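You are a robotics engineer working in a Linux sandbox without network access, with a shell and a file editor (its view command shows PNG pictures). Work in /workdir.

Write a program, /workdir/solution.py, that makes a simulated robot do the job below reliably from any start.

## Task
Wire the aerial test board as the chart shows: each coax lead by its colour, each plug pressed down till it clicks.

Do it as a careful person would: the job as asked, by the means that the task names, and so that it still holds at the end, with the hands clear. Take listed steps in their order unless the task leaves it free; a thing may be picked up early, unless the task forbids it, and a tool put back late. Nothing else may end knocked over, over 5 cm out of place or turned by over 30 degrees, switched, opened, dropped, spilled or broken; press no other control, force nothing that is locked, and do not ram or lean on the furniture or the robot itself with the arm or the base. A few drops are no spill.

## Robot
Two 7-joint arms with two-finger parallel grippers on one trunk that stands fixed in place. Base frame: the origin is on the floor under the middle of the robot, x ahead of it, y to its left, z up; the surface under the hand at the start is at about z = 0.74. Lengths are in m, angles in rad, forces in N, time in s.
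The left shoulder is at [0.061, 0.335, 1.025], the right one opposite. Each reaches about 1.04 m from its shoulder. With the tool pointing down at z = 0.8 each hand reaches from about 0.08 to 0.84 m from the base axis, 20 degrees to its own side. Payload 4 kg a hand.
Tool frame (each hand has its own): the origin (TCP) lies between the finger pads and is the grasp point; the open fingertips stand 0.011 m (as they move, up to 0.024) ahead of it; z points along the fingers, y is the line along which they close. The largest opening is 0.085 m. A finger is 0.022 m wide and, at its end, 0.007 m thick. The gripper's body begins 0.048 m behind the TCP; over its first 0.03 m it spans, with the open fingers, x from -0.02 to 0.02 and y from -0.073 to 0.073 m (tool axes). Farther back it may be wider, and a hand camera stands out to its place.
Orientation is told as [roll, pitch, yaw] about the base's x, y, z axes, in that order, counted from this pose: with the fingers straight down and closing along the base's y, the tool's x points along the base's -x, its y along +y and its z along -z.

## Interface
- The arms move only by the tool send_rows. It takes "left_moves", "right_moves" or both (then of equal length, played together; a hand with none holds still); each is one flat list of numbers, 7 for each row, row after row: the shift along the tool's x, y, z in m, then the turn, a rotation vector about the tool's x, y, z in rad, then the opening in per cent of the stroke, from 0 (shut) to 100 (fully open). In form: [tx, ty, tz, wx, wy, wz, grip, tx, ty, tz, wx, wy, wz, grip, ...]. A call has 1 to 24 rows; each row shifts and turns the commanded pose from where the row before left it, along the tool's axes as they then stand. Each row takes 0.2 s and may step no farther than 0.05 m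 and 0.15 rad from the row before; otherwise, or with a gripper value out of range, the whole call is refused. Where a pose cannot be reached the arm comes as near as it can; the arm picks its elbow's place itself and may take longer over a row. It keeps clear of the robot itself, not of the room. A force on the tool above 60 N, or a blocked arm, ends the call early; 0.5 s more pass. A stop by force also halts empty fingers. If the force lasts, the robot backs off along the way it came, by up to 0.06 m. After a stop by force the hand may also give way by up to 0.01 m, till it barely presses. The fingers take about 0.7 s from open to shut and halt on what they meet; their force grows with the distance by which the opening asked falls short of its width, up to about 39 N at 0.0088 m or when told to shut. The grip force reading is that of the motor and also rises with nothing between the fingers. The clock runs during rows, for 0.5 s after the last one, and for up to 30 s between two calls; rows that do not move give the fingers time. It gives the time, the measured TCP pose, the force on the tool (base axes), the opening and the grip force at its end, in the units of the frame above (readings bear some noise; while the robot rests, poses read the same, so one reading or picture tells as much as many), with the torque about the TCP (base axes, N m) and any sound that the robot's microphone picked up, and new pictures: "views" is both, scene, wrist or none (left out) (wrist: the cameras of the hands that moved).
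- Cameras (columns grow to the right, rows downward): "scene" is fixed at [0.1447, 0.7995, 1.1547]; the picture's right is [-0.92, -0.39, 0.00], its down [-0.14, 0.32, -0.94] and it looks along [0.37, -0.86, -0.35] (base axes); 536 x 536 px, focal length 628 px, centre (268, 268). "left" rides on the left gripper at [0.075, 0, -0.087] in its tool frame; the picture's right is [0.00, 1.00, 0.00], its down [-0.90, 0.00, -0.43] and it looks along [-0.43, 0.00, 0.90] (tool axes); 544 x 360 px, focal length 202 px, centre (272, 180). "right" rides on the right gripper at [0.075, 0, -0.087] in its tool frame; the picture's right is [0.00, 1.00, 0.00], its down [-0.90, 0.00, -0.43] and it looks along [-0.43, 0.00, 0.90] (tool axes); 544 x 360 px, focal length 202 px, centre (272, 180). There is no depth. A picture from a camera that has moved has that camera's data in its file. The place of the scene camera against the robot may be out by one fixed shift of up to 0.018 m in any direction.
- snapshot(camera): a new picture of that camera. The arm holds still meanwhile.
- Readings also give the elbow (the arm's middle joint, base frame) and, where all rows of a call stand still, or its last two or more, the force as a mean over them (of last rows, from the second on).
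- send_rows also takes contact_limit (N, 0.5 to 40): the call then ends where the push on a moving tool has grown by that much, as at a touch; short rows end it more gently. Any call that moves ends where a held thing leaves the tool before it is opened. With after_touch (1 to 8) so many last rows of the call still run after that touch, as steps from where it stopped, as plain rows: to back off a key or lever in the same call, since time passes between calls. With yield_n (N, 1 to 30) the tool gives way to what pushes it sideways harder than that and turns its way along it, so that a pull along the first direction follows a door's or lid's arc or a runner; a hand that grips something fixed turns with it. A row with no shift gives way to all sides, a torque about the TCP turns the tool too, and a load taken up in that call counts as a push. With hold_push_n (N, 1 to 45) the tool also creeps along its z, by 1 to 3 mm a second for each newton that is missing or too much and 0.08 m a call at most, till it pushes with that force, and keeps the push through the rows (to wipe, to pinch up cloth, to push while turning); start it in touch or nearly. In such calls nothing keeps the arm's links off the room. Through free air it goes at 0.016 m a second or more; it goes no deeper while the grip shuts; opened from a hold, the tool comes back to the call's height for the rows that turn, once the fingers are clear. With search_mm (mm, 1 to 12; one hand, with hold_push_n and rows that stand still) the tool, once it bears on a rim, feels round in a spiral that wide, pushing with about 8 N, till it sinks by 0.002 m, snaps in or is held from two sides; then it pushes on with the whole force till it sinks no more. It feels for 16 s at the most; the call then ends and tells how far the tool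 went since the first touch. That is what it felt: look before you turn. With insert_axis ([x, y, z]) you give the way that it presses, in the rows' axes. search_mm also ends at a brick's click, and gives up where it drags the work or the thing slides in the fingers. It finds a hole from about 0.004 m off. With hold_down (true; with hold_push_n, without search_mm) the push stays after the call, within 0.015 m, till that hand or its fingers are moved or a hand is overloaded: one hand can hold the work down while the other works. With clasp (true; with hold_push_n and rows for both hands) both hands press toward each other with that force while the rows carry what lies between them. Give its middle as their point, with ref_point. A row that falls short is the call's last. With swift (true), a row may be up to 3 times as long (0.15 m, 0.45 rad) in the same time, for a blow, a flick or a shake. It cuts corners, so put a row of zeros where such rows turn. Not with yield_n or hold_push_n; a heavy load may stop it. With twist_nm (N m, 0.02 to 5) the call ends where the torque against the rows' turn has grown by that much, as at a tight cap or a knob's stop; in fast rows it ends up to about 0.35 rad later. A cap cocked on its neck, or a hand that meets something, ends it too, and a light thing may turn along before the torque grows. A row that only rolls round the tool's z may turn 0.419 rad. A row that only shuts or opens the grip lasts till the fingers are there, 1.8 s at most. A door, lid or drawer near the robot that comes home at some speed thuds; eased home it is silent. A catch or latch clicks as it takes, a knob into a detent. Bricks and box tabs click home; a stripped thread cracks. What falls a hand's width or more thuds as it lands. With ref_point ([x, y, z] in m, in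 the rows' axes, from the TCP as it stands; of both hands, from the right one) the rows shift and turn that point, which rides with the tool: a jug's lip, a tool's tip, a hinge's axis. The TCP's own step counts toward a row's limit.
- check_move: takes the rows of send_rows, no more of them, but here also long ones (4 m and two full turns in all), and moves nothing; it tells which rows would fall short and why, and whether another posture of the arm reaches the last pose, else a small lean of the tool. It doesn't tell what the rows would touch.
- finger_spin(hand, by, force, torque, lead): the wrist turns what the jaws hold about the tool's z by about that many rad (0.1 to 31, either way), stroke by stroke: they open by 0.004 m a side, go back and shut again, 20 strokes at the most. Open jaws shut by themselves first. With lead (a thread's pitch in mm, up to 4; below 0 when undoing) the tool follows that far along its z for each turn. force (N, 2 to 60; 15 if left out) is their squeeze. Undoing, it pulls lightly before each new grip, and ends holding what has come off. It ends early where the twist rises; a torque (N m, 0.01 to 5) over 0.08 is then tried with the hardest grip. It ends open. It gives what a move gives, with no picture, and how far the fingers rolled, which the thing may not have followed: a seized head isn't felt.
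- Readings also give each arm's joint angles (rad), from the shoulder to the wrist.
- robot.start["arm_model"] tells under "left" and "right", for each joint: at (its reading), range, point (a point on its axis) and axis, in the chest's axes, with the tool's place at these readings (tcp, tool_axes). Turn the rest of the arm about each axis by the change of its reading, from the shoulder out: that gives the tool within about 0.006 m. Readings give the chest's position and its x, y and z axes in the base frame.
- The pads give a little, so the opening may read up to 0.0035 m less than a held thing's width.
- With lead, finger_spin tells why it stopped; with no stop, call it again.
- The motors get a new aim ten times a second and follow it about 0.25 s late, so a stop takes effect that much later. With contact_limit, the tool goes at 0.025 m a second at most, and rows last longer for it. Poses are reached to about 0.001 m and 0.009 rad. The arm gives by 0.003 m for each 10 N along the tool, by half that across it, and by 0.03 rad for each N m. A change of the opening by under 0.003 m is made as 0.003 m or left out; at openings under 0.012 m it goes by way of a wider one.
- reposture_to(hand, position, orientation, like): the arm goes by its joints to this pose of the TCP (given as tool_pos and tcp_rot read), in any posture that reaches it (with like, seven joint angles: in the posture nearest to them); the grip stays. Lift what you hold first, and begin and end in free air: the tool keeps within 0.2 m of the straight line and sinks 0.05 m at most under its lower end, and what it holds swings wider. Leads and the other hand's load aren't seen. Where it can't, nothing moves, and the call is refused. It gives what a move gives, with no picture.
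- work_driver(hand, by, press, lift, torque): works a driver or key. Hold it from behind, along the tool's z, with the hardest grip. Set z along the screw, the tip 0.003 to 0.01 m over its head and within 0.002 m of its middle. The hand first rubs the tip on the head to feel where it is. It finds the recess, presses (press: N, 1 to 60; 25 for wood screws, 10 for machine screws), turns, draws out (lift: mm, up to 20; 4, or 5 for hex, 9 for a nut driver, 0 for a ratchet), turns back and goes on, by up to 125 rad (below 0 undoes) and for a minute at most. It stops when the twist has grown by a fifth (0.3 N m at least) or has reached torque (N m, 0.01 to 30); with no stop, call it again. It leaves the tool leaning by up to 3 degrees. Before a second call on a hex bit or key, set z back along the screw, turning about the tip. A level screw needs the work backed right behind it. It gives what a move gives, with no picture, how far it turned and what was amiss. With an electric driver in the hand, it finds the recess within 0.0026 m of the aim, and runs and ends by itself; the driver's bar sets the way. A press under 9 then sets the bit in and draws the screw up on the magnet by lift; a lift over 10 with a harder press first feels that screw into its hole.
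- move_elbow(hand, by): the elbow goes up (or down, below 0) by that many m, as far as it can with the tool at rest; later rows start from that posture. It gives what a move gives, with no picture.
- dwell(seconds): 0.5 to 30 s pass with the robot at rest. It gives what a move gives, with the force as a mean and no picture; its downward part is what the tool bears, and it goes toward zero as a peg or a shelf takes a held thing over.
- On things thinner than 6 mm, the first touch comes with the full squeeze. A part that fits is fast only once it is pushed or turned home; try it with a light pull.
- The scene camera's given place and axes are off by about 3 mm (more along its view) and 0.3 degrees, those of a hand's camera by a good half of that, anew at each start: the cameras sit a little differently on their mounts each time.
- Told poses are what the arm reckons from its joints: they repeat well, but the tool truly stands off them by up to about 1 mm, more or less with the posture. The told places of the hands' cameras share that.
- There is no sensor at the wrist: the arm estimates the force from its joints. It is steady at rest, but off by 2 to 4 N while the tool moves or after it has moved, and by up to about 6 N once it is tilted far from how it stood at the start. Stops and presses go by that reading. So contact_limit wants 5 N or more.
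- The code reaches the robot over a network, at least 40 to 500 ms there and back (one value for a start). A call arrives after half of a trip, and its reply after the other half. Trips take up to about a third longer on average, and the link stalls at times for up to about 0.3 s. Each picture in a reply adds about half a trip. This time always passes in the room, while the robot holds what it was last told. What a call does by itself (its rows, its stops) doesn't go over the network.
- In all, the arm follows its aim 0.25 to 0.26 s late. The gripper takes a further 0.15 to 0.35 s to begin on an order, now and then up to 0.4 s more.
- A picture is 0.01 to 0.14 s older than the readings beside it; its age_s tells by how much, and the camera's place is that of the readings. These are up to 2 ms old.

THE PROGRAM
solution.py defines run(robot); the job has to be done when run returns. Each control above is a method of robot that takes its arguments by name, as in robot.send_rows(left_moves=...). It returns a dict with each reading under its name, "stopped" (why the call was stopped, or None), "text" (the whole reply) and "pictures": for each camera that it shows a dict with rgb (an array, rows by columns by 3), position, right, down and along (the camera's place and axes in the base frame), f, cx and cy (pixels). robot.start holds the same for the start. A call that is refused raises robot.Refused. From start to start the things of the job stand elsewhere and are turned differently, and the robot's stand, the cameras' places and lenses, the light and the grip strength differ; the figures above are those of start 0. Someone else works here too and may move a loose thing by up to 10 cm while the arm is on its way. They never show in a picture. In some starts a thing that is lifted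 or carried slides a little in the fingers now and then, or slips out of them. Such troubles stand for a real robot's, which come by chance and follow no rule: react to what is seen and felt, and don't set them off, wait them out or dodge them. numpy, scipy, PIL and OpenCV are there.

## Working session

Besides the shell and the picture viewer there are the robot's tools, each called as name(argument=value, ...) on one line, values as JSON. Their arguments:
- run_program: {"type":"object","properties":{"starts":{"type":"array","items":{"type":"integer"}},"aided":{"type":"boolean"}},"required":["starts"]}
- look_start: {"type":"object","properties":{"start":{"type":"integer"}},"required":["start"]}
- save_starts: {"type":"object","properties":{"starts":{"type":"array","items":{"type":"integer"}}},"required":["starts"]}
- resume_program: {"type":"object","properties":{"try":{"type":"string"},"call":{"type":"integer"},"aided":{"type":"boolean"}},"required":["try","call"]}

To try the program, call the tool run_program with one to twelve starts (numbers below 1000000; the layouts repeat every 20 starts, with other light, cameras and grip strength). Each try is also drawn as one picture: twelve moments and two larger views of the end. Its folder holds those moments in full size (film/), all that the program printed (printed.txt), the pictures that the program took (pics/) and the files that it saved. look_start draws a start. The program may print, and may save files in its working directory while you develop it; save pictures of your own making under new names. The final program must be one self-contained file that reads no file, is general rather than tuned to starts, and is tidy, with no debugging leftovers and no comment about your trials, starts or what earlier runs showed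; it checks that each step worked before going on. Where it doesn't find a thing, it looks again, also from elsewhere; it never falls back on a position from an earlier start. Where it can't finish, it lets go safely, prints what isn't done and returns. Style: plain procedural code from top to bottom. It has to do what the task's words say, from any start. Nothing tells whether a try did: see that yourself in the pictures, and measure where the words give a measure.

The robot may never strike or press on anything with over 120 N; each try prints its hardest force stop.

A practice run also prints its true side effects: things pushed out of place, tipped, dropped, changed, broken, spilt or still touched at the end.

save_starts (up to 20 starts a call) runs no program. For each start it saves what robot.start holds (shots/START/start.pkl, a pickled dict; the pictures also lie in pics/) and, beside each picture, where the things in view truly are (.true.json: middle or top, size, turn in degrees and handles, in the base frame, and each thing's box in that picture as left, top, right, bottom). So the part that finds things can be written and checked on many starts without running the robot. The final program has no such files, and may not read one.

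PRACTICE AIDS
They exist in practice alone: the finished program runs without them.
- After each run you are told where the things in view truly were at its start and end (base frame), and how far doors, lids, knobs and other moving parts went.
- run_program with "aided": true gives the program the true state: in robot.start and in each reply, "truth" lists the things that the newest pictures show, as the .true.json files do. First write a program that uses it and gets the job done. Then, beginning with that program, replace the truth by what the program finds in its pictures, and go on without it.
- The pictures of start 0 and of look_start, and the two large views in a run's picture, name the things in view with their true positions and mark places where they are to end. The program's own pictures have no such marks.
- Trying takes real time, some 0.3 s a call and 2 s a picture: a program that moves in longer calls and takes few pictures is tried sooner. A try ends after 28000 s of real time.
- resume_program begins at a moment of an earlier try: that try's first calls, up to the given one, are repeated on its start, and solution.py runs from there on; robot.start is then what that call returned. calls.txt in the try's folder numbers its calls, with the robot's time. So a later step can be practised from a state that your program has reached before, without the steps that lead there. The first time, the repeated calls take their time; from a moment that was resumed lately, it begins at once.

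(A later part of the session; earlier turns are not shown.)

run_program(starts=[0,1,2,4,7,8], aided=true)

```text
start 0: the program ran to its end; ended at 3837 s after 1708 calls; force stops 1, the hardest at 60 N; side effects: none; picture: runs/015_start0/film.png
truly, at the start (base frame, m): yellow coax lead middle [0.466, 0.191, 0.743]; yellow coax plug middle [0.365, 0.203, 0.747], turned -84.0 degrees; yellow coax plug middle [0.369, 0.16, 0.747], turned -84.0 degrees; green coax lead middle [0.573, 0.23, 0.743]; green coax plug middle [0.478, 0.194, 0.747], turned -57.0 degrees; green coax plug middle [0.502, 0.157, 0.747], turned -57.0 degrees; red coax lead middle [0.609, 0.338, 0.743]; red coax plug middle [0.527, 0.399, 0.747], turned -114.0 degrees; red coax plug middle [0.51, 0.358, 0.747], turned -114.0 degrees; blue coax lead middle [0.525, -0.473, 0.743]; blue coax plug middle [0.427, -0.446, 0.747], turned -93.0 degrees; blue coax plug middle [0.425, -0.49, 0.747], turned -93.0 degrees; purple coax lead middle [0.454, -0.272, 0.75]; purple coax plug middle [0.354, -0.245, 0.747], turned -65.0 degrees; purple coax plug middle [0.372, -0.285, 0.747], turned -65.0 degrees; wiring chart middle [0.78, -0.071, 0.873], turned -91.0 degrees
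truly, at the end (base frame, m): yellow coax lead middle [0.613, 0.139, 0.76]; yellow coax plug middle [0.658, 0.128, 0.748], turned 174.0 degrees; yellow coax plug middle [0.692, 0.195, 0.748], turned -15.0 degrees; green coax lead middle [0.499, -0.01, 0.843]; green coax plug middle [0.47, 0.066, 0.801], turned -5.0 degrees; green coax plug middle [0.47, -0.086, 0.79], turned -62.0 degrees; red coax lead middle [0.438, 0.08, 0.8]; red coax plug middle [0.471, 0.018, 0.798], turned 109.0 degrees; red coax plug middle [0.529, 0.134, 0.748], turned -38.0 degrees; blue coax lead middle [0.533, -0.123, 0.874]; blue coax plug middle [0.47, -0.189, 0.794], turned -133.0 degrees; blue coax plug middle [0.599, -0.094, 0.812], turned -162.0 degrees; purple coax lead middle [0.486, -0.341, 0.753]; purple coax plug middle [0.479, -0.426, 0.748], turned -93.0 degrees; purple coax plug middle [0.463, -0.363, 0.749], turned -80.0 degrees
yellow lead: the plug was not gripped cleanly
green lead: the plug was not gripped cleanly
green lead: the plug was not gripped cleanly
green lead: the plug was not gripped cleanly
green lead: the plug was not gripped cleanly
green lead: the plug was not gripped cleanly
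green lead: the plug was not gripped cleanly
green lead: the plug was not gripped cleanly
purple lead: the plug does not sit rightly in the fingers
yellow lead: the left arm cannot follow the way
yellow lead: the left arm cannot follow the way
yellow lead: no hand can take a plug
yellow lead: no hand can take a plug
yellow lead: no hand can take a plug
yellow lead: no hand can take a plug
yellow lead: no hand can take a plug
red lead: the plug no longer lies where it was seen
red lead: the plug no longer lies where it was seen
red lead: the plug does not sit rightly in the fingers
purple lead: the plug does not sit rightly in the fingers
purple lead: the right arm cannot follow the way
purple lead: the plug does not sit rightly in the fingers
purple lead: the plug does not sit rightly in the fingers
purple lead: the right arm cannot follow the way
purple lead: the right arm cannot follow the way
purple lead: the plug was not gripped cleanly
yellow lead: no hand can take a plug
yellow lead: no hand can take a plug
yellow lead: no hand can take a plug
yellow lead: no hand can take a plug
yellow lead: no hand can take a plug
yellow lead: no hand can take a plug
yellow lead: no hand can take a plug
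red lead: the plug does not sit rightly in the fingers
red lead: the left arm cannot follow the way
red lead: the left arm cannot follow the way
not done: red to splitter IN, yellow to earth block IN, yellow to source OUT, purple to meter B, purple to splitter OUT 2

start 1: the program ran to its end; ended at 1079 s after 555 calls; force stops 0; side effects: none; picture: runs/015_start1/film.png
truly, at the start (base frame, m): yellow coax lead middle [0.454, 0.316, 0.743]; yellow coax plug middle [0.354, 0.335, 0.747], turned -89.0 degrees; yellow coax plug middle [0.355, 0.292, 0.747], turned -89.0 degrees; green coax lead middle [0.516, 0.19, 0.743]; green coax plug middle [0.44, 0.253, 0.747], turned -124.0 degrees; green coax plug middle [0.415, 0.217, 0.747], turned -124.0 degrees; red coax lead middle [0.479, 0.444, 0.743]; red coax plug middle [0.377, 0.444, 0.747], turned -77.0 degrees; red coax plug middle [0.386, 0.401, 0.747], turned -77.0 degrees; blue coax lead middle [0.387, -0.272, 0.743]; blue coax plug middle [0.289, -0.243, 0.747], turned -95.0 degrees; blue coax plug middle [0.286, -0.286, 0.747], turned -95.0 degrees; purple coax lead middle [0.516, -0.265, 0.743]; purple coax plug middle [0.415, -0.28, 0.747], turned -68.0 degrees; purple coax plug middle [0.432, -0.32, 0.747], turned -70.0 degrees; wiring chart middle [0.736, -0.088, 0.873], turned -94.0 degrees
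truly, at the end (base frame, m): yellow coax lead middle [0.454, 0.316, 0.743]; yellow coax plug middle [0.354, 0.335, 0.747], turned -89.0 degrees; yellow coax plug middle [0.355, 0.292, 0.747], turned -89.0 degrees; green coax lead middle [0.516, 0.19, 0.743]; green coax plug middle [0.44, 0.253, 0.747], turned -124.0 degrees; green coax plug middle [0.415, 0.217, 0.747], turned -124.0 degrees; red coax lead middle [0.479, 0.444, 0.743]; red coax plug middle [0.377, 0.444, 0.747], turned -77.0 degrees; red coax plug middle [0.386, 0.401, 0.747], turned -77.0 degrees; blue coax lead middle [0.484, -0.045, 0.842]; blue coax plug middle [0.42, -0.138, 0.794], turned 107.0 degrees; blue coax plug middle [0.55, -0.042, 0.812], turned -88.0 degrees; purple coax lead middle [0.477, -0.095, 0.846]; purple coax plug middle [0.42, -0.185, 0.794], turned 90.0 degrees; purple coax plug middle [0.551, -0.092, 0.812], turned -32.0 degrees; wiring chart middle [0.736, -0.088, 0.873], turned -94.0 degrees
purple lead: the plug was not gripped cleanly
yellow lead: no loose plug was found
yellow lead: no loose plug was found
yellow lead: no loose plug was found

start 2: the program ran to its end; ended at 4233 s after 1941 calls; force stops 0; side effects: none; picture: runs/015_start2/film.png
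truly, at the start (base frame, m): yellow coax lead middle [0.408, 0.193, 0.743]; yellow coax plug middle [0.308, 0.212, 0.747], turned -88.0 degrees; yellow coax plug middle [0.309, 0.168, 0.747], turned -88.0 degrees; green coax lead middle [0.609, 0.228, 0.743]; green coax plug middle [0.523, 0.264, 0.747], turned -91.0 degrees; green coax plug middle [0.523, 0.22, 0.747], turned -91.0 degrees; red coax lead middle [0.453, 0.438, 0.743]; red coax plug middle [0.351, 0.444, 0.747], turned -80.0 degrees; red coax plug middle [0.359, 0.4, 0.747], turned -80.0 degrees; blue coax lead middle [0.511, -0.38, 0.743]; blue coax plug middle [0.409, -0.385, 0.747], turned -74.0 degrees; blue coax plug middle [0.421, -0.428, 0.747], turned -74.0 degrees; purple coax lead middle [0.445, -0.296, 0.743]; purple coax plug middle [0.355, -0.251, 0.747], turned -104.0 degrees; purple coax plug middle [0.344, -0.293, 0.747], turned -104.0 degrees; wiring chart middle [0.765, 0.059, 0.873], turned -84.0 degrees
truly, at the end (base frame, m): yellow coax lead middle [0.52, 0.198, 0.758]; yellow coax plug middle [0.621, 0.235, 0.748], turned 141.0 degrees; yellow coax plug middle [0.457, 0.279, 0.748], turned -94.0 degrees; green coax lead middle [0.385, 0.119, 0.813]; green coax plug middle [0.372, 0.175, 0.75], turned 139.0 degrees; green coax plug middle [0.42, 0.114, 0.798], turned 107.0 degrees; red coax lead middle [0.45, -0.008, 0.873]; red coax plug middle [0.42, -0.093, 0.794], turned 128.0 degrees; red coax plug middle [0.42, 0.068, 0.798], turned 37.0 degrees; blue coax lead middle [0.502, -0.052, 0.839]; blue coax plug middle [0.421, -0.138, 0.795], turned -111.0 degrees; blue coax plug middle [0.55, -0.042, 0.813], turned -133.0 degrees; purple coax lead middle [0.369, -0.359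, 0.762]; purple coax plug middle [0.43, -0.333, 0.747], turned -122.0 degrees; purple coax plug middle [0.408, -0.336, 0.747], turned 54.0 degrees
purple lead: the plug does not sit rightly in the fingers
purple lead: the plug does not sit rightly in the fingers
purple lead: the plug does not sit rightly in the fingers
purple lead: the plug does not sit rightly in the fingers
blue lead: the plug does not sit rightly in the fingers
blue lead: the plug does not sit rightly in the fingers
blue lead: the plug does not sit rightly in the fingers
yellow lead: the plug does not sit rightly in the fingers
yellow lead: the plug does not sit rightly in the fingers
yellow lead: the plug does not sit rightly in the fingers
yellow lead: the plug does not sit rightly in the fingers
yellow lead: the plug does not sit rightly in the fingers
green lead: the plug was not gripped cleanly
purple lead: the right arm cannot follow the way
purple lead: the right arm cannot follow the way
purple lead: the plug does not sit rightly in the fingers
purple lead: the right arm cannot follow the way
purple lead: the right arm cannot follow the way
purple lead: the plug no longer lies where it was seen
yellow lead: the plug was not gripped cleanly
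yellow lead: the left arm cannot follow the way
yellow lead: the plug was not gripped cleanly
yellow lead: the plug does not sit rightly in the fingers
green lead: the plug does not sit rightly in the fingers
green lead: the plug was not gripped cleanly
green lead: the plug does not sit rightly in the fingers
purple lead: no loose plug was found
purple lead: no loose plug was found

start 4: the program ran to its end; ended at 1553 s after 696 calls; force stops 0; side effects: rig red lead is still touched; rig blue lead is still touched; picture: runs/015_start4/film.png
truly, at the start (base frame, m): yellow coax lead middle [0.531, 0.175, 0.743]; yellow coax plug middle [0.443, 0.226, 0.747], turned -108.0 degrees; yellow coax plug middle [0.43, 0.185, 0.747], turned -108.0 degrees; green coax lead middle [0.385, 0.144, 0.743]; green coax plug middle [0.282, 0.131, 0.747], turned -62.0 degrees; green coax plug middle [0.302, 0.092, 0.747], turned -62.0 degrees; red coax lead middle [0.353, 0.309, 0.743]; red coax plug middle [0.251, 0.317, 0.747], turned -82.0 degrees; red coax plug middle [0.257, 0.273, 0.747], turned -82.0 degrees; blue coax lead middle [0.545, -0.465, 0.745]; blue coax plug middle [0.451, -0.494, 0.747], turned -61.0 degrees; blue coax plug middle [0.458, -0.52, 0.747], turned -68.0 degrees; purple coax lead middle [0.545, -0.405, 0.745]; purple coax plug middle [0.445, -0.371, 0.747], turned -99.0 degrees; purple coax plug middle [0.448, -0.413, 0.747], turned -101.0 degrees; wiring chart middle [0.748, -0.142, 0.873], turned -96.0 degrees
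truly, at the end (base frame, m): yellow coax lead middle [0.517, 0.055, 0.754]; yellow coax plug middle [0.631, -0.03, 0.748], turned 72.0 degrees; yellow coax plug middle [0.422, 0.004, 0.76], turned 3.0 degrees; green coax lead middle [0.389, 0.131, 0.743]; green coax plug middle [0.285, 0.133, 0.748], turned -70.0 degrees; green coax plug middle [0.299, 0.094, 0.748], turned -70.0 degrees; red coax lead middle [0.27, 0.346, 1.195]; red coax plug middle [0.26, 0.332, 1.073], turned -19.0 degrees; red coax plug middle [0.294, 0.356, 1.126], turned 53.0 degrees; blue coax lead middle [0.18, -0.478, 0.745]; blue coax plug middle [0.243, -0.536, 0.749], turned 106.0 degrees; blue coax plug middle [0.294, -0.47, 0.748], turned 75.0 degrees; purple coax lead middle [0.408, -0.372, 0.826]; purple coax plug middle [0.48, -0.44, 0.748], turned 32.0 degrees; purple coax plug middle [0.37, -0.285, 0.794], turned -165.0 degrees
purple lead: the plug does not sit rightly in the fingers
purple lead: the plug does not sit rightly in the fingers
purple lead: the plug does not sit rightly in the fingers
purple lead: the plug does not sit rightly in the fingers
purple lead: the plug does not sit rightly in the fingers
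blue lead: the right arm cannot follow the way
blue lead: the right arm cannot follow the way
blue lead: no hand can take a plug
blue lead: no hand can take a plug
blue lead: no hand can take a plug
blue lead: no hand can take a plug
blue lead: no hand can take a plug
red lead: the plug does not sit rightly in the fingers
checking the sockets: the right arm does not reach
red lead: no loose plug was found
red lead: no loose plug was found

start 7: the program ran to its end; ended at 957 s after 510 calls; force stops 0; side effects: none; picture: runs/015_start7/film.png
truly, at the start (base frame, m): yellow coax lead middle [0.706, 0.278, 0.743]; yellow coax plug middle [0.61, 0.313, 0.747], turned -98.0 degrees; yellow coax plug middle [0.604, 0.27, 0.747], turned -98.0 degrees; green coax lead middle [0.557, 0.182, 0.743]; green coax plug middle [0.479, 0.236, 0.747], turned -125.0 degrees; green coax plug middle [0.453, 0.2, 0.747], turned -125.0 degrees; red coax lead middle [0.508, 0.446, 0.743]; red coax plug middle [0.413, 0.407, 0.747], turned -55.0 degrees; red coax plug middle [0.438, 0.371, 0.747], turned -55.0 degrees; blue coax lead middle [0.623, -0.371, 0.743]; blue coax plug middle [0.524, -0.347, 0.747], turned -91.0 degrees; blue coax plug middle [0.523, -0.391, 0.747], turned -91.0 degrees; purple coax lead middle [0.568, -0.317, 0.745]; purple coax plug middle [0.489, -0.264, 0.747], turned -123.0 degrees; purple coax plug middle [0.465, -0.3, 0.747], turned -123.0 degrees; wiring chart middle [0.857, -0.101, 0.873], turned -95.0 degrees
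truly, at the end (base frame, m): yellow coax lead middle [0.736, 0.086, 0.766]; yellow coax plug middle [0.722, 0.157, 0.748], turned -96.0 degrees; yellow coax plug middle [0.689, 0.156, 0.761], turned 148.0 degrees; green coax lead middle [0.555, 0.182, 0.743]; green coax plug middle [0.476, 0.237, 0.748], turned -126.0 degrees; green coax plug middle [0.454, 0.2, 0.748], turned -126.0 degrees; red coax lead middle [0.508, 0.446, 0.743]; red coax plug middle [0.413, 0.407, 0.747], turned -55.0 degrees; red coax plug middle [0.438, 0.371, 0.747], turned -55.0 degrees; blue coax lead middle [0.603, -0.137, 0.85]; blue coax plug middle [0.65, -0.043, 0.812], turned 144.0 degrees; blue coax plug middle [0.521, -0.139, 0.794], turned 158.0 degrees; purple coax lead middle [0.513, -0.185, 0.806]; purple coax plug middle [0.444, -0.17, 0.75], turned 42.0 degrees; purple coax plug middle [0.457, -0.143, 0.76], turned 132.0 degrees
blue lead: the plug slipped out of the fingers
yellow lead: no loose plug was found
yellow lead: the plug does not sit rightly in the fingers
yellow lead: the right arm cannot follow the way
yellow lead: the left arm cannot follow the way
yellow lead: no loose plug was found

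start 8: the program ran to its end; ended at 4603 s after 2164 calls; force stops 0; side effects: none; picture: runs/015_start8/film.png
truly, at the start (base frame, m): yellow coax lead middle [0.467, 0.393, 0.743]; yellow coax plug middle [0.366, 0.386, 0.747], turned -74.0 degrees; yellow coax plug middle [0.378, 0.344, 0.747], turned -74.0 degrees; green coax lead middle [0.348, 0.231, 0.743]; green coax plug middle [0.246, 0.237, 0.747], turned -80.0 degrees; green coax plug middle [0.253, 0.194, 0.747], turned -80.0 degrees; red coax lead middle [0.518, 0.466, 0.743]; red coax plug middle [0.423, 0.503, 0.747], turned -98.0 degrees; red coax plug middle [0.416, 0.459, 0.747], turned -98.0 degrees; blue coax lead middle [0.351, -0.277, 0.743]; blue coax plug middle [0.254, -0.247, 0.747], turned -95.0 degrees; blue coax plug middle [0.25, -0.291, 0.747], turned -95.0 degrees; purple coax lead middle [0.444, -0.289, 0.744]; purple coax plug middle [0.355, -0.241, 0.747], turned -104.0 degrees; purple coax plug middle [0.342, -0.285, 0.748], turned -106.0 degrees; wiring chart middle [0.743, 0.142, 0.873], turned -92.0 degrees
truly, at the end (base frame, m): yellow coax lead middle [0.431, 0.131, 0.82]; yellow coax plug middle [0.5, 0.145, 0.812], turned 157.0 degrees; yellow coax plug middle [0.439, 0.236, 0.752], turned -161.0 degrees; green coax lead middle [0.393, 0.088, 0.822]; green coax plug middle [0.37, 0.014, 0.79], turned 102.0 degrees; green coax plug middle [0.37, 0.164, 0.798], turned 165.0 degrees; red coax lead middle [0.368, 0.024, 0.816]; red coax plug middle [0.371, -0.042, 0.795], turned -171.0 degrees; red coax plug middle [0.371, 0.116, 0.8], turned -38.0 degrees; blue coax lead middle [0.464, -0.228, 0.747]; blue coax plug middle [0.546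, -0.198, 0.748], turned 147.0 degrees; blue coax plug middle [0.511, -0.264, 0.751], turned 12.0 degrees; purple coax lead middle [0.452, -0.123, 0.821]; purple coax plug middle [0.5, -0.043, 0.812], turned 89.0 degrees; purple coax plug middle [0.37, -0.136, 0.794], turned -155.0 degrees
: the plug no longer lies where it was seen
yellow lead: the plug no longer lies where it was seen
yellow lead: the plug was not gripped cleanly
yellow lead: the plug does not sit rightly in the fingers
yellow lead: the plug no longer lies where it was seen
red lead: the plug does not sit rightly in the fingers
red lead: the plug does not sit rightly in the fingers
purple lead: the plug was not gripped cleanly
purple lead: the plug no longer lies where it was seen
purple lead: the plug was not gripped cleanly
purple lead: the plug was not gripped cleanly
purple lead: the plug was not gripped cleanly
purple lead: the plug was not gripped cleanly
purple lead: the plug was not gripped cleanly
blue lead: the plug does not sit rightly in the fingers
blue lead: the right arm cannot follow the way
blue lead: the plug does not sit rightly in the fingers
blue lead: the right arm cannot follow the way
blue lead: the right arm was stopped: stopped (right hand): the held thing left the tool; the commanded pose is now the measured one
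blue lead: the plug does not sit rightly in the fingers
yellow lead: the plug slipped out of the fingers
yellow lead: the plug was not gripped cleanly
yellow lead: the plug was not gripped cleanly
yellow lead: the plug no longer lies where it was seen
yellow lead: the plug was not gripped cleanly
yellow lead: the plug does not sit rightly in the fingers
purple lead: the plug does not sit rightly in the fingers
purple lead: the plug does not sit rightly in the fingers
purple lead: the plug does not sit rightly in the fingers
purple lead: the plug does not sit rightly in the fingers
blue lead: the plug does not sit rightly in the fingers
blue lead: the plug does not sit rightly in the fingers
blue lead: the plug does not sit rightly in the fingers
blue lead: the plug does not sit rightly in the fingers
blue lead: the plug does not sit rightly in the fingers
blue lead: the plug does not sit rightly in the fingers
blue lead: the plug does not sit rightly in the fingers
yellow lead: the plug does not sit rightly in the fingers
yellow lead: the plug does not sit rightly in the fingers
yellow lead: the plug does not sit rightly in the fingers
yellow lead: the plug does not sit rightly in the fingers
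yellow lead: the plug does not sit rightly in the fingers
yellow lead: the plug does not sit rightly in the fingers
yellow lead: the plug does not sit rightly in the fingers
not done: yellow to earth block IN, blue to meter A, blue to splitter OUT 1
```

```bash
cd /workdir; grep -h END runs/015*/log.txt; for r in 2 4 8; do echo "## $r"; grep -B0 "shift\|PRINT\|SLIDE\|INHAND\|PLAN\|AGAIN" runs/015_start$r/log.txt | head -14 | cut -c1-150; done
```

```text
[3837.2 #1708] END real 2800
[1078.9 #555] END real 838
[4232.1 #1941] END real 2789
[1551.8 #694] END real 1474
[ 956.6 #510] END real 738
[4602.4 #2164] END real 3082
## 2
[  58.8 #26] PLAN right splitter OUT 2 tilt 0 cost 1.3 lean 38 gyaw -14 yaw -45 gap 0.032 land [ 0.3444 -0.418 ] plug [ 0.3443 -0.2932  0.7475]
--
[  77.8 #37] INHAND off [-1.3  0.  -1.3] dip 0 want 0
--
[ 102.9 #50] shift purple [ 0.42   -0.1852  0.8217] [-0.0015  0.764 ]
[ 102.9 #50] SLIDE -1.5
--
[ 102.9 #50] INHAND off [-0.5  0.9 -1.5] dip 89 want 90
--
[ 139.6 #67] PLAN NONE
[ 139.6 #67] AGAIN purple splitter OUT 2
[ 139.6 #67] PLAN right splitter OUT 2 tilt 0 cost 2.6 lean 45 gyaw -90 yaw -90 gap 0.032 land [ 0.6183 -0.329 ] plug [ 0.4201 -0.185   0.794 ]
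--
[ 160.4 #75] INHAND off [0.  0.1 0.5] dip 89 want 90
## 4
[  64.1 #29] PLAN right splitter OUT 2 tilt 0 cost 2.2 lean 45 gyaw -12 yaw -75 gap 0.032 land [ 0.3703 -0.53  ] plug [ 0.4488 -0.413   0.7475]
--
[  83.7 #40] INHAND off [-0.1  0.1  0.3] dip 0 want 0
--
[ 102.7 #48] shift purple [ 0.3703 -0.2853  0.8225] [-0.001   0.5519]
[ 102.7 #48] SLIDE -1.0
--
[ 102.7 #48] INHAND off [-1.5 -0.7  0.7] dip 89 want 90
--
[ 157.4 #73] AGAIN purple splitter OUT 2
[ 157.4 #73] PLAN right splitter OUT 2 tilt 0 cost 2.1 lean 45 gyaw -105 yaw -105 gap 0.032 land [ 0.4928 -0.4972] plug [ 0.3703 -0.285   0.794 ]
--
[ 180.0 #81] INHAND off [0.2 0.1 0.5] dip 89 want 90
--
## 8
[  58.0 #27] PLAN right splitter OUT 2 tilt 0 cost 4.8 lean 45 gyaw -16 yaw -45 gap 0.023 land [ 0.5336 -0.3173] plug [ 0.3414 -0.2857  0.7475]
--
[  76.4 #38] INHAND off [-2.8  0.4  1. ] dip 2 want -0
--
[  92.3 #45] shift purple [ 0.3697 -0.1352  0.8221] [-0.0015  0.776 ]
[  92.3 #45] SLIDE -1.5
--
[  92.3 #45] INHAND off [-2.2 -0.3  1. ] dip 88 want 90
--
[ 136.7 #63] PLAN NONE
[ 136.7 #63] AGAIN purple splitter OUT 2
[ 136.7 #63] PLAN right splitter OUT 2 tilt 0 cost 2.5 lean 45 gyaw -90 yaw -90 gap 0.032 land [ 0.5679 -0.2792] plug [ 0.3697 -0.1352  0.794 ]
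--
[ 156.1 #71] INHAND off [-0.6 -0.2  0.5] dip 88 want 90
```

```bash
cd /workdir && ls && wc -l src/*.py && cat src/a_head.py && cat src/c_arm.py
```

```text
ba.py
build.sh
core.py
cs.pkl
dev.py
ds.py
ed.py
lib0.py
log.txt
off.py
pics
runs
shots
sm.py
solution.py
src
src_011
start0
t_a.py
t_arm.py
t_ch.py
t_f2.py
t_f3.py
t_fit.py
t_p2.py
t_p3.py
t_p4.py
t_plan.py
t_s.py
t_see.py
t_shape.py
v
vw.py
x1.py
x2.py
x3.py
  157 src/a_head.py
  316 src/b_see.py
  309 src/c_arm.py
  510 src/d_job.py
 1292 total
"""Wire the aerial test board as its chart shows.

The hand cameras find the board, the chart and the plugs.  A plug that lies flat is taken
with the hand leaning over its cord, so that a quarter turn of the wrist stands it upright.
The first plug of a lead goes in while the second is laid on a free part of the table, from
where it is fetched in turn.  A plug counts as home only when its click has been heard.

Lengths are in m and angles in rad.  A pose is a pair: position, matrix of the tool's axes.
A stance is a pose without roll, as an array: x, y, z, pitch, yaw.  A posture is seven joint
angles.  A step that does not work raises RuntimeError, and the lead is then tried afresh.
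"""
from itertools import product
from types import SimpleNamespace

import cv2
import numpy as np
from scipy.optimize import least_squares, linear_sum_assignment
from scipy.spatial.distance import cdist
from scipy.spatial.transform import Rotation

HANDS = ("left", "right")
AHEAD, LEFT, UP = np.eye(3)
TABLE, CEILING = 0.74, 1.6

# The board in its own frame: u runs back from the front row of sockets, v to the left of its
# middle, and heights count from the table.
SOCKETS = {
    "amplifier IN": (0.0, 0.149, 0.044), "amplifier OUT": (0.0, 0.103, 0.044),
    "earth block IN": (0.0, 0.045, 0.036), "earth block OUT": (0.0, -0.001, 0.036),
    "splitter IN": (0.0, -0.0575, 0.040), "splitter OUT 1": (0.0, -0.1035, 0.040),
    "splitter OUT 2": (0.0, -0.1495, 0.040), "source OUT": (0.13, 0.130, 0.058),
    "meter A": (0.13, -0.0075, 0.058), "meter B": (0.13, -0.0575, 0.058),
}
BOXES = {  # u from, u to, v from, v to, height
    "plate": (-0.06, 0.19, -0.185, 0.185, 0.012), "source": (0.09, 0.17, 0.05, 0.16, 0.050),
    "meter": (0.09, 0.17, -0.159, 0.02, 0.050), "amplifier": (-0.032, 0.032, 0.082, 0.17, 0.036),
    "earth block": (-0.032, 0.032, -0.017, 0.062, 0.028), "splitter": (-0.032, 0.032, -0.17, -0.037, 0.032),
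}
BOARD_PATCHES = (  # colour, u from, u to, v from, v to, height
    ("orange", 0.093, 0.167, -0.085, 0.017, 0.05), ("orange", 0.093, 0.099, -0.156, -0.09, 0.05),
    ("azure", 0.093, 0.167, 0.053, 0.157, 0.05), ("wood", 0.05, 0.075, -0.18, 0.18, 0.012),
    ("wood", -0.057, -0.045, -0.18, 0.18, 0.012), ("plain", -0.09, -0.066, -0.18, 0.18, 0.0),
    ("plain", -0.028, 0.028, -0.165, -0.04, 0.032), ("plain", -0.028, 0.028, 0.085, 0.165, 0.036),
)
# The bench that the board is screwed to, in the board's frame.
FRONT_EDGE, BACK_WALL, RIGHT_WALL, LEFT_EDGE = -0.171, 0.5, -0.585, 0.65

# The chart: s runs up the leaning sheet and w to the left of its middle.
CHART_LEAN, CHART_LENGTH, CHART_HALF_WIDTH = np.radians(30), 0.308, 0.212
CHART_PATCHES = (  # colour, s from, s to, w from, w to
    ("orange", 0.173, 0.232, -0.169, 0.018), ("azure", 0.173, 0.232, 0.058, 0.171),
    ("plain", 0.24, 0.265, -0.2, 0.2), ("plain", 0.045, 0.062, -0.2, 0.2),
    ("plain", 0.17, 0.235, 0.025, 0.051), ("plain", 0.17, 0.235, 0.178, 0.205),
    ("plain", 0.17, 0.235, -0.205, -0.176), ("plain", 0.164, 0.166, -0.17, 0.13),
)

# A plug, measured back from its tip, as (from, to, radius): the metal pin, then the coloured parts.
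PLUG_PARTS = ((0, 0.010, 0.0047), (0.010, 0.037, 0.0075), (0.037, 0.0395, 0.0058), (0.0395, 0.044, 0.0043),
              (0.044, 0.049, 0.0034), (0.049, 0.056, 0.0025))
PLUG_RADIUS, PLUG_MIDDLE, PLUG_LENGTH, PIN_LENGTH = 0.0075, 0.024, 0.048, 0.010
GRIP_BACK, GRIP_DEPTH = 0.029, 0.0063  # the pads' lowest corner: behind the tip and under the axis
LEANS = np.radians([45, 38, 31])  # of the hand, from square to the plug toward its cord
SLIGHT_LEANS = np.radians([20, 8, -4])  # these serve only to move a plug to a better place
YAWS, BEARINGS = np.radians(np.arange(-135, 136, 15)), np.radians(np.arange(0, 360, 6))
HANG_HEIGHT, HANG_AHEAD = 0.30, 0.07  # how far a hanging plug's tip is under and ahead of the upright hand
LANDING_RADIUS, RESTING_RADIUS = 0.245, 0.18  # from the first socket: where the second plug is set down, and where the cord draws it
HOVER = 0.08  # how far before its grip the hand takes a close look at a plug
STEEP = np.radians(55)  # a plug that dips more than this is gripped from any side
HUES = {"red": (-15, 15), "yellow": (41, 70), "green": (95, 165), "blue": (214, 245), "purple": (260, 320)}

# What the open fingers hide in a hand's picture: the outline's left half, in pixels.
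FINGER_OUTLINE = ((0, 360), (0, 325), (60, 270), (118, 255), (148, 228), (164, 202), (209, 202),
                  (208, 248), (192, 288), (205, 303), (272, 303), (272, 360))

# The hand behind its pads, as balls in the tool frame: x, y, z, radius.
HAND_BALLS = np.array([(x, side * y, z, radius) for x, y, z, radius in (
    (0, 0.026, -0.024, 0.017), (0, 0.038, -0.046, 0.02), (0, 0.05, -0.068, 0.022), (0, 0, -0.085, 0.04),
    (0, 0, -0.125, 0.04), (0.085, 0, -0.1, 0.023), (-0.04, 0.015, -0.103, 0.024), (0.063, 0.027, -0.161, 0.029),
    (0, 0, -0.18, 0.05), (0, 0, -0.24, 0.05), (0, 0, -0.31, 0.055)) for side in ((1, -1) if y else (1,))])
FINGER_CORNER, CAMERA = np.array([-0.011, 0.0, 0.0238]), np.array([0.075, 0.0, -0.087])
STROKE = 0.085
TRUNK_BALLS = np.array([(-0.03, 0, z, 0.05) for z in np.arange(0.78, 1.6, 0.08)]
                       + [(0.06, y, z, 0.055) for y in (0.33, -0.33) for z in np.arange(0.78, 1.04, 0.06)])
REST = {"left": np.array([0.28, 0.40, 1.17, 0, 0]), "right": np.array([0.28, -0.36, 1.17, 0, 0])}


# ---------------------------------------------------------------- geometry

def unit(vector):
    return vector / np.linalg.norm(vector, axis=-1, keepdims=True)


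def heading(angle):
    return np.array([np.cos(angle), np.sin(angle), 0.0])


def wrap(angle):
    return (angle + np.pi) % (2 * np.pi) - np.pi


def turned(axis, angle):
    """Rotation matrices about a unit axis, for one angle or an array of them."""
    return Rotation.from_rotvec(np.multiply.outer(angle, axis)).as_matrix()


def turn_between(axes, other):
    """The rotation vector, in the first set of axes, that leads to the second."""
    return Rotation.from_matrix(axes.T @ other).as_rotvec()


def tool_axes(roll, pitch, yaw):
    return Rotation.from_euler("xyz", [roll, pitch, yaw]).as_matrix() @ np.diag([-1.0, 1.0, -1.0])


def tool_angles(axes):
    return Rotation.from_matrix(axes @ np.diag([-1.0, 1.0, -1.0])).as_euler("xyz")


def to_base(stand, points):
    """Points of a thing that stands on the table at (x, y, yaw), in the base frame."""
    return np.asarray(points) @ turned(UP, stand[2]).T + [stand[0], stand[1], TABLE]


def from_base(stand, points):
    return (np.asarray(points) - [stand[0], stand[1], TABLE]) @ turned(UP, stand[2])


def on_sheet(s, w):
    """A point of the chart's sheet in the chart's frame."""
    return np.stack([s * np.sin(CHART_LEAN), w, s * np.cos(CHART_LEAN)], -1)


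def socket_top(job, name):
    return to_base(job.board, SOCKETS[name])


def seated_middle(job, name):
    return socket_top(job, name) + (PLUG_MIDDLE - PIN_LENGTH) * UP


def pose_of(stance):
    return stance[:3], tool_axes(0, *stance[3:])


def shifted(stance, shift):
    return stance + np.r_[shift, 0, 0]


def route(corners, step=0.03):
    """Stances at even steps along the straight ways from corner to corner."""
    stances = [corners[0]]
    for start, end in zip(corners, corners[1:]):
        length = max(np.linalg.norm(end[:3] - start[:3]), 0.2 * np.linalg.norm(end[3:] - start[3:]))
        stances += list(np.linspace(start, end, 2 + int(length / step))[1:])
    return np.array(stances)


# ---------------------------------------------------------------- the arms and the room around them

def arm_model(start, hand):
    """An arm as three links that stand in line when all its joints read zero."""
    model = start["arm_model"][hand]
    points = np.vstack([model["point"], model["tcp"]]) + start["chest position"]
    axes = unit(np.vstack([model["axis"], model["tool_axes"]]))
    for joint in reversed(range(7)):
        undo = turned(axes[joint], -model["at"][joint])
        points[joint + 1:] = points[joint] + (points[joint + 1:] - points[joint]) @ undo.T
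        axes[joint + 1:] = axes[joint + 1:] @ undo.T
    upper, fore, last = np.diff(points[1::2, 2])
    return SimpleNamespace(shoulder=np.r_[points[0, :2], points[1, 2]], upper=upper, fore=fore, last=last,
                           signs=np.rint(axes[:7, 1] + axes[:7, 2]), limits=np.array(model["range"]),
                           tool=Rotation.from_matrix(axes[7:].T).as_matrix())


def arm_places(arm, postures):
    """Elbows, wrists, tool positions and tool axes for an array of postures."""
    angles = postures * arm.signs
    upper = Rotation.from_euler("ZYZ", angles[:, :3]).as_matrix()
    fore = upper @ turned(LEFT, angles[:, 3])
    axes = fore @ Rotation.from_euler("ZYZ", angles[:, 4:]).as_matrix() @ arm.tool
    elbows = arm.shoulder + arm.upper * upper[..., 2]
    wrists = elbows + arm.fore * fore[..., 2]
    return elbows, wrists, wrists + arm.last * axes[..., 2], axes


def ball_joint_angles(turns):
    """Both sets of angles about z, y and z that make up each of the rotation matrices."""
    angles = np.stack([np.arctan2(turns[:, 1, 2], turns[:, 0, 2]), np.arccos(np.clip(turns[:, 2, 2], -1, 1)),
                       np.arctan2(turns[:, 2, 1], -turns[:, 2, 0])], 1)
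    return angles, angles * [1, -1, 1] + [np.pi, 0, np.pi]


def arm_postures(arm, pose):
    """Postures that give a pose, whatever the joint limits, with the elbow at steps round its circle."""
    span = pose[0] - arm.last * pose[1][:, 2] - arm.shoulder
    cos = (span @ span - arm.upper ** 2 - arm.fore ** 2) / (2 * arm.upper * arm.fore)
    bend = np.arccos(np.clip(cos, -1, 1))
    lead = np.arctan2(arm.fore * np.sin(bend), arm.upper + arm.fore * np.cos(bend))
    along = unit(span)
    outward = turned(along, np.linspace(-1.9, 1.9, 39)) @ unit(UP - along * along[2])
    x, z = np.sin(lead) * along - np.cos(lead) * outward, np.cos(lead) * along + np.sin(lead) * outward
    upper = np.stack([x, np.cross(z, x), z], -1)
    wrist = (upper @ turned(LEFT, bend)).transpose(0, 2, 1) @ pose[1] @ arm.tool.T
    return wrap(arm.signs * np.vstack([np.c_[first, np.full(len(first), bend), last]
                                       for first in ball_joint_angles(upper) for last in ball_joint_angles(wrist)]))


def finger_balls(gap):
    """The pads at an opening, as balls in the tool frame."""
    return np.array([(end * x, side * (gap / 2 + radius), z, radius) for end in (1, -1) for side in (1, -1)
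                     for x, z, radius in ((0.0075, 0.0203, 0.0035), (0.006, 0.011, 0.005), (0.004, -0.002, 0.0075))])


def carried(balls, positions, axes):
    """Balls of the tool frame in the base frame, for one pose or an array of them."""
    centres = positions[..., None, :] + balls[:, :3] @ np.swapaxes(axes, -1, -2)
    return np.concatenate([centres, np.broadcast_to(balls[:, 3:], centres[..., :1].shape)], -1)


def link_balls(arm, postures):
    elbows, wrists = arm_places(arm, postures)[:2]
    centres = np.concatenate([np.linspace(elbows, arm.shoulder, 5, axis=1)[:, :2], np.linspace(elbows, wrists, 5, axis=1)[:, 1:4]], 1)
    return np.concatenate([centres, np.full(centres[..., :1].shape, 0.06)], -1)


def arm_balls(arm, postures):
    """The whole arm with its open hand, for an array of postures."""
    hand = np.vstack([HAND_BALLS, finger_balls(STROKE), [(0, side * 0.055, -0.03, 0.02) for side in (1, -1)]])
    return np.concatenate([link_balls(arm, postures), carried(hand, *arm_places(arm, postures)[2:])], 1)


def ball_gaps(balls, others):
    """For each ball, the distance to the nearest of the others."""
    gaps = (cdist(balls[..., :3].reshape(-1, 3), others[:, :3]) - others[:, 3]).min(1, initial=1.0)
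    return gaps.reshape(balls.shape[:-1]) - balls[..., 3]


def clearance(job, hand, balls):
    """For each set of balls, the least distance from anything solid; the other arm is at its rest."""
    u, v, z = np.moveaxis(from_base(job.board, balls[..., :3]), -1, 0)
    gaps = [z, BACK_WALL - u, v - RIGHT_WALL, np.maximum(LEFT_EDGE - v, z - 0.3)]
    for u0, u1, v0, v1, top in BOXES.values():
        gaps.append(np.sqrt((u - u.clip(u0, u1)) ** 2 + (v - v.clip(v0, v1)) ** 2 + (z - top).clip(0) ** 2))
    x, y, _ = np.moveaxis(from_base(job.chart, balls[..., :3]), -1, 0)
    gaps.append(np.max([z * np.sin(CHART_LEAN) - x * np.cos(CHART_LEAN), np.abs(y) - CHART_HALF_WIDTH,
                        z - CHART_LENGTH * np.cos(CHART_LEAN)], 0))
    standing = [(*(socket_top(job, name) + height * UP), PLUG_RADIUS) for name in job.seated for height in (0.006, 0.02, 0.034)]
    others = np.vstack([TRUNK_BALLS, job.idle["left" if hand == "right" else "right"]] + standing)
    return np.minimum(np.min(gaps, 0) - balls[..., 3], ball_gaps(balls, others)).min(-1)


def cord_clearance(job, balls):
    """For each set of balls, the least distance from the arches that the cords of wired leads stand in."""
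    arches = [np.zeros((0, 4))]
    for ends in job.wiring.values():
        if all(name in job.seated for name in ends):
            first, last = (socket_top(job, name) + 0.04 * UP for name in ends)
            angle = np.linspace(0, np.pi, 15)[:, None]
            centres = first + (last - first) * (1 - np.cos(angle)) / 2 + 0.105 * np.sin(angle) * UP
            arches.append(np.c_[centres, 0.003 + 0.017 * np.sin(angle)])
    return ball_gaps(balls, np.vstack(arches)).min(-1)


def free_postures(job, hand, stance):
    """The postures for a stance that keep off the joint limits and the room, and what each costs."""
    arm = job.arms[hand]
    postures = arm_postures(arm, pose_of(stance))
    slack = np.minimum(postures - arm.limits[:, 0], arm.limits[:, 1] - postures).min(1)
    postures, slack = postures[slack > 0.1], slack[slack > 0.1]
    if len(postures) == 0:
        return postures, slack
    gaps = clearance(job, hand, link_balls(arm, postures))
    costs = ramp(slack, 0.45, 0.1) ** 2 + ramp(gaps, 0.12, 0.03) ** 2 + ramp(np.abs(postures[:, [1, 5]]), 0.35, 0).sum(1) ** 2
    return postures[gaps > 0.03], costs[gaps > 0.03]


def route_postures(job, hand, stances, unbroken):
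    """The cheapest run of postures through the stances, with no leap in it; or None.

    If unbroken, the arm is at the first stance already; else it has yet to travel there."""
    layers, parents = [joints(job, hand)[None]], []
    totals = np.zeros(1)
    for stance in stances:
        postures, costs = free_postures(job, hand, stance)
        if len(postures) == 0:
            return None
        leaps = cdist(postures, layers[-1], "chebyshev")
        if parents or unbroken:
            sums = totals + cdist(postures, layers[-1], "sqeuclidean") * 4 + np.where(leaps > 0.6, np.inf, 0)
        else:
            sums = totals + 2 * leaps ** 2
        totals = sums.min(1) + 0.3 * costs
        if np.isinf(totals.min()):
            return None
        layers.append(postures)
        parents.append(sums.argmin(1))
    index, run = totals.argmin(), []
    for postures, parent in zip(layers[::-1], parents[::-1]):
        run.append(postures[index])
        index = parent[index]
    return np.array(run[::-1])


# ---------------------------------------------------------------- moving

def joints(job, hand):
    return np.array(job.reply[hand + "_joint angles"])


def measured_pose(job, hand):
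    return np.array(job.reply[hand + "_tool_pos"]), tool_axes(*job.reply[hand + "_tcp_rot"])


def listen(job, reply):
    """Count the clicks of plugs that go home and the pops of plugs that come out."""
    sounds = " ".join(line for line in reply["text"].splitlines() if line.startswith("heard"))
    job.clicks += sounds.count("snap")
    job.pops += sounds.count("pop")


def take_note(job, hand, reply, aim):
    """Keep a call's reply and the pose that the hand is now commanded to."""
    job.reply = reply
    job.aims[hand] = measured_pose(job, hand) if reply["stopped"] else aim
    listen(job, reply)


def move(job, hand, stance, gap, still=0, step=0.025, **options):
    """Go a short, straight way with the fingers asked to this gap, then stand for some rows."""
    (position, axes), aim = job.aims[hand], pose_of(stance)
    shift, spin = aim[0] - position, turn_between(axes, aim[1])
    count = 1 + int(max(np.linalg.norm(shift) / step, np.linalg.norm(spin) / 0.12))
    rows = []
    for _ in range(count):
        rows.append([*(axes.T @ shift / count), *(spin / count), 100 * gap / STROKE])
        axes = axes @ Rotation.from_rotvec(spin / count).as_matrix()
    rows += [[0] * 6 + [100 * gap / STROKE]] * still
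    for first in range(0, len(rows), 24):
        moves = {hand + "_moves": np.ravel(rows[first:first + 24]).tolist()}
        take_note(job, hand, job.robot.send_rows(**moves, **options), aim)
        if job.reply["stopped"]:
            return False
    return True


def set_fingers(job, hand, gap, rows=3):
    moves = {hand + "_moves": [0, 0, 0, 0, 0, 0, 100 * gap / STROKE] * rows}
    take_note(job, hand, job.robot.send_rows(**moves), job.aims[hand])
    return job.reply[hand + "_finger_gap"]


def swing(job, hand, pose, posture):
    """Go to a pose by the joints."""
    try:
        reply = job.robot.reposture_to(hand=hand, position=pose[0].tolist(), orientation=tool_angles(pose[1]).tolist(),
                                       like=posture.tolist())
    except job.robot.Refused as refusal:
        raise RuntimeError(f"the {hand} arm refused a move: {refusal}")
    take_note(job, hand, reply, pose)
    if reply["stopped"]:
        raise RuntimeError(f"the {hand} arm was stopped: {reply['stopped']}")


def joint_line(start, end, step):
    return np.linspace(start, end, 2 + int(np.abs(end - start).max() / step))


def way_flaws(job, hand, way):
    """How much nearer than it should an empty hand comes to solid things, and to cords, on a way by the joints."""
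    arm = job.arms[hand]
    line = np.vstack([joint_line(first, last, 0.05) for first, last in zip(way, way[1:])])
    balls, (elbows, _, positions, _) = arm_balls(arm, line), arm_places(arm, line)
    own = np.linalg.norm(np.linspace(arm.shoulder, elbows, 5) - positions, axis=2).min(0) - 0.15
    own = np.minimum(own, CEILING - positions[:, 2])
    from_ends = cdist(positions, positions[[0, -1]])
    return [max(0, (np.minimum(0.035, (gaps[[0, -1]] - 0.005 + 0.1 * from_ends).min(1)) - gaps).max())
            for gaps in (np.minimum(clearance(job, hand, balls), own), cord_clearance(job, balls))]


def travel(job, hand, stance, posture):
    """Take an empty hand to a stance, round whatever is in the way."""
    arm, start = job.arms[hand], joints(job, hand)
    dice = np.random.default_rng(0)
    ways = [np.array([start, posture])]
    for spread in np.linspace(0.1, 0.9, 500):
        way = np.linspace(start, posture, dice.integers(3, 5))
        way[1:-1] += dice.normal(0, spread, 7) + dice.normal(0, spread / 2, way[1:-1].shape)
        way[1:-1] = way[1:-1].clip(arm.limits[:, 0] + 0.15, arm.limits[:, 1] - 0.15)
        ways.append(way)
    best, least = None, np.inf
    for way in sorted(ways, key=lambda way: np.abs(np.diff(way, axis=0)).max(1).sum() + 0.3 * len(way)):
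        solid, cords = way_flaws(job, hand, way)
        if solid < 0.01 and 3 * solid + cords < least:
            best, least = way, 3 * solid + cords
        if least == 0:
            break
    if best is None:
        raise RuntimeError(f"the {hand} arm has no free way")
    stops = np.vstack([joint_line(first, last, 1.1)[1:] for first, last in zip(best, best[1:])])
    for stop, position, axes in zip(stops[:-1], *arm_places(arm, stops)[2:]):
        swing(job, hand, (position, axes), stop)
    swing(job, hand, pose_of(stance), posture)


def go_to(job, hand, stance):
    postures, costs = free_postures(job, hand, stance)
    if len(postures) == 0:
        raise RuntimeError(f"the {hand} arm does not reach")
    leaps = np.abs(postures - joints(job, hand))
    travel(job, hand, stance, postures[(leaps.max(1) + 0.2 * leaps.sum(1) + 1.5 * costs).argmin()])


def follow(job, hand, corners):
    """Carry the hand from the first corner, where it is, along the others, in as few swings as keep near them."""
    arm, stances = job.arms[hand], route(corners)
    postures = route_postures(job, hand, stances, True)
    if postures is None:
        raise RuntimeError(f"the {hand} arm cannot follow the way")
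    marks = np.array([(0, 0, 0.02, 0), (0.08, 0, -0.1, 0), (0, 0.07, -0.07, 0)])
    track = np.array([carried(marks, *pose_of(stance)).ravel() for stance in route(corners, 0.006)])

    def keeps_near(posture):
        places = arm_places(arm, joint_line(joints(job, hand), posture, 0.05))[2:]
        strays = cdist(carried(marks, *places).reshape(len(places[0]), -1), track).min(1)
        return strays.max() < 0.035 and np.abs(posture - joints(job, hand)).max() < 1.2

    index = 0
    while index < len(stances) - 1:
        index += 1
        while index < len(stances) - 1 and keeps_near(postures[index + 1]):
            index += 1
        swing(job, hand, pose_of(stances[index]), postures[index])


def rest(job, hand):
    """Bring a hand up to its own side, out of the other's way."""
    if np.linalg.norm(measured_pose(job, hand)[0] - REST[hand][:3]) > 0.01:
        go_to(job, hand, REST[hand])
    job.idle[hand] = arm_balls(job.arms[hand], joints(job, hand)[None])[0]


def take_turn(job, hand):
    rest(job, "left" if hand == "right" else "right")


def snapshot(job, hand):
    reply = job.robot.snapshot(camera=hand)
    listen(job, reply)
    return remounted(develop(reply["pictures"][hand]), job.mounts[hand])


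def look(job, hand, eye, pitch=0.0, yaw=0.0):
    """A view from this place of the camera, or from above it where the hand has no room there."""
    take_turn(job, hand)
    for rise in (0, 0.03, 0.06, 0.1, 0.15):
        axes = tool_axes(0, pitch, yaw)
        stance = np.r_[eye + rise * UP - axes @ CAMERA, pitch, yaw]
        balls = carried(np.vstack([HAND_BALLS, finger_balls(STROKE)]), stance[:3], axes)
        if clearance(job, hand, balls) > 0.03 and cord_clearance(job, balls) > 0.01:
            break
    else:
        raise RuntimeError(f"the {hand} hand has no room to look")
    go_to(job, hand, stance)
    return snapshot(job, hand)
```

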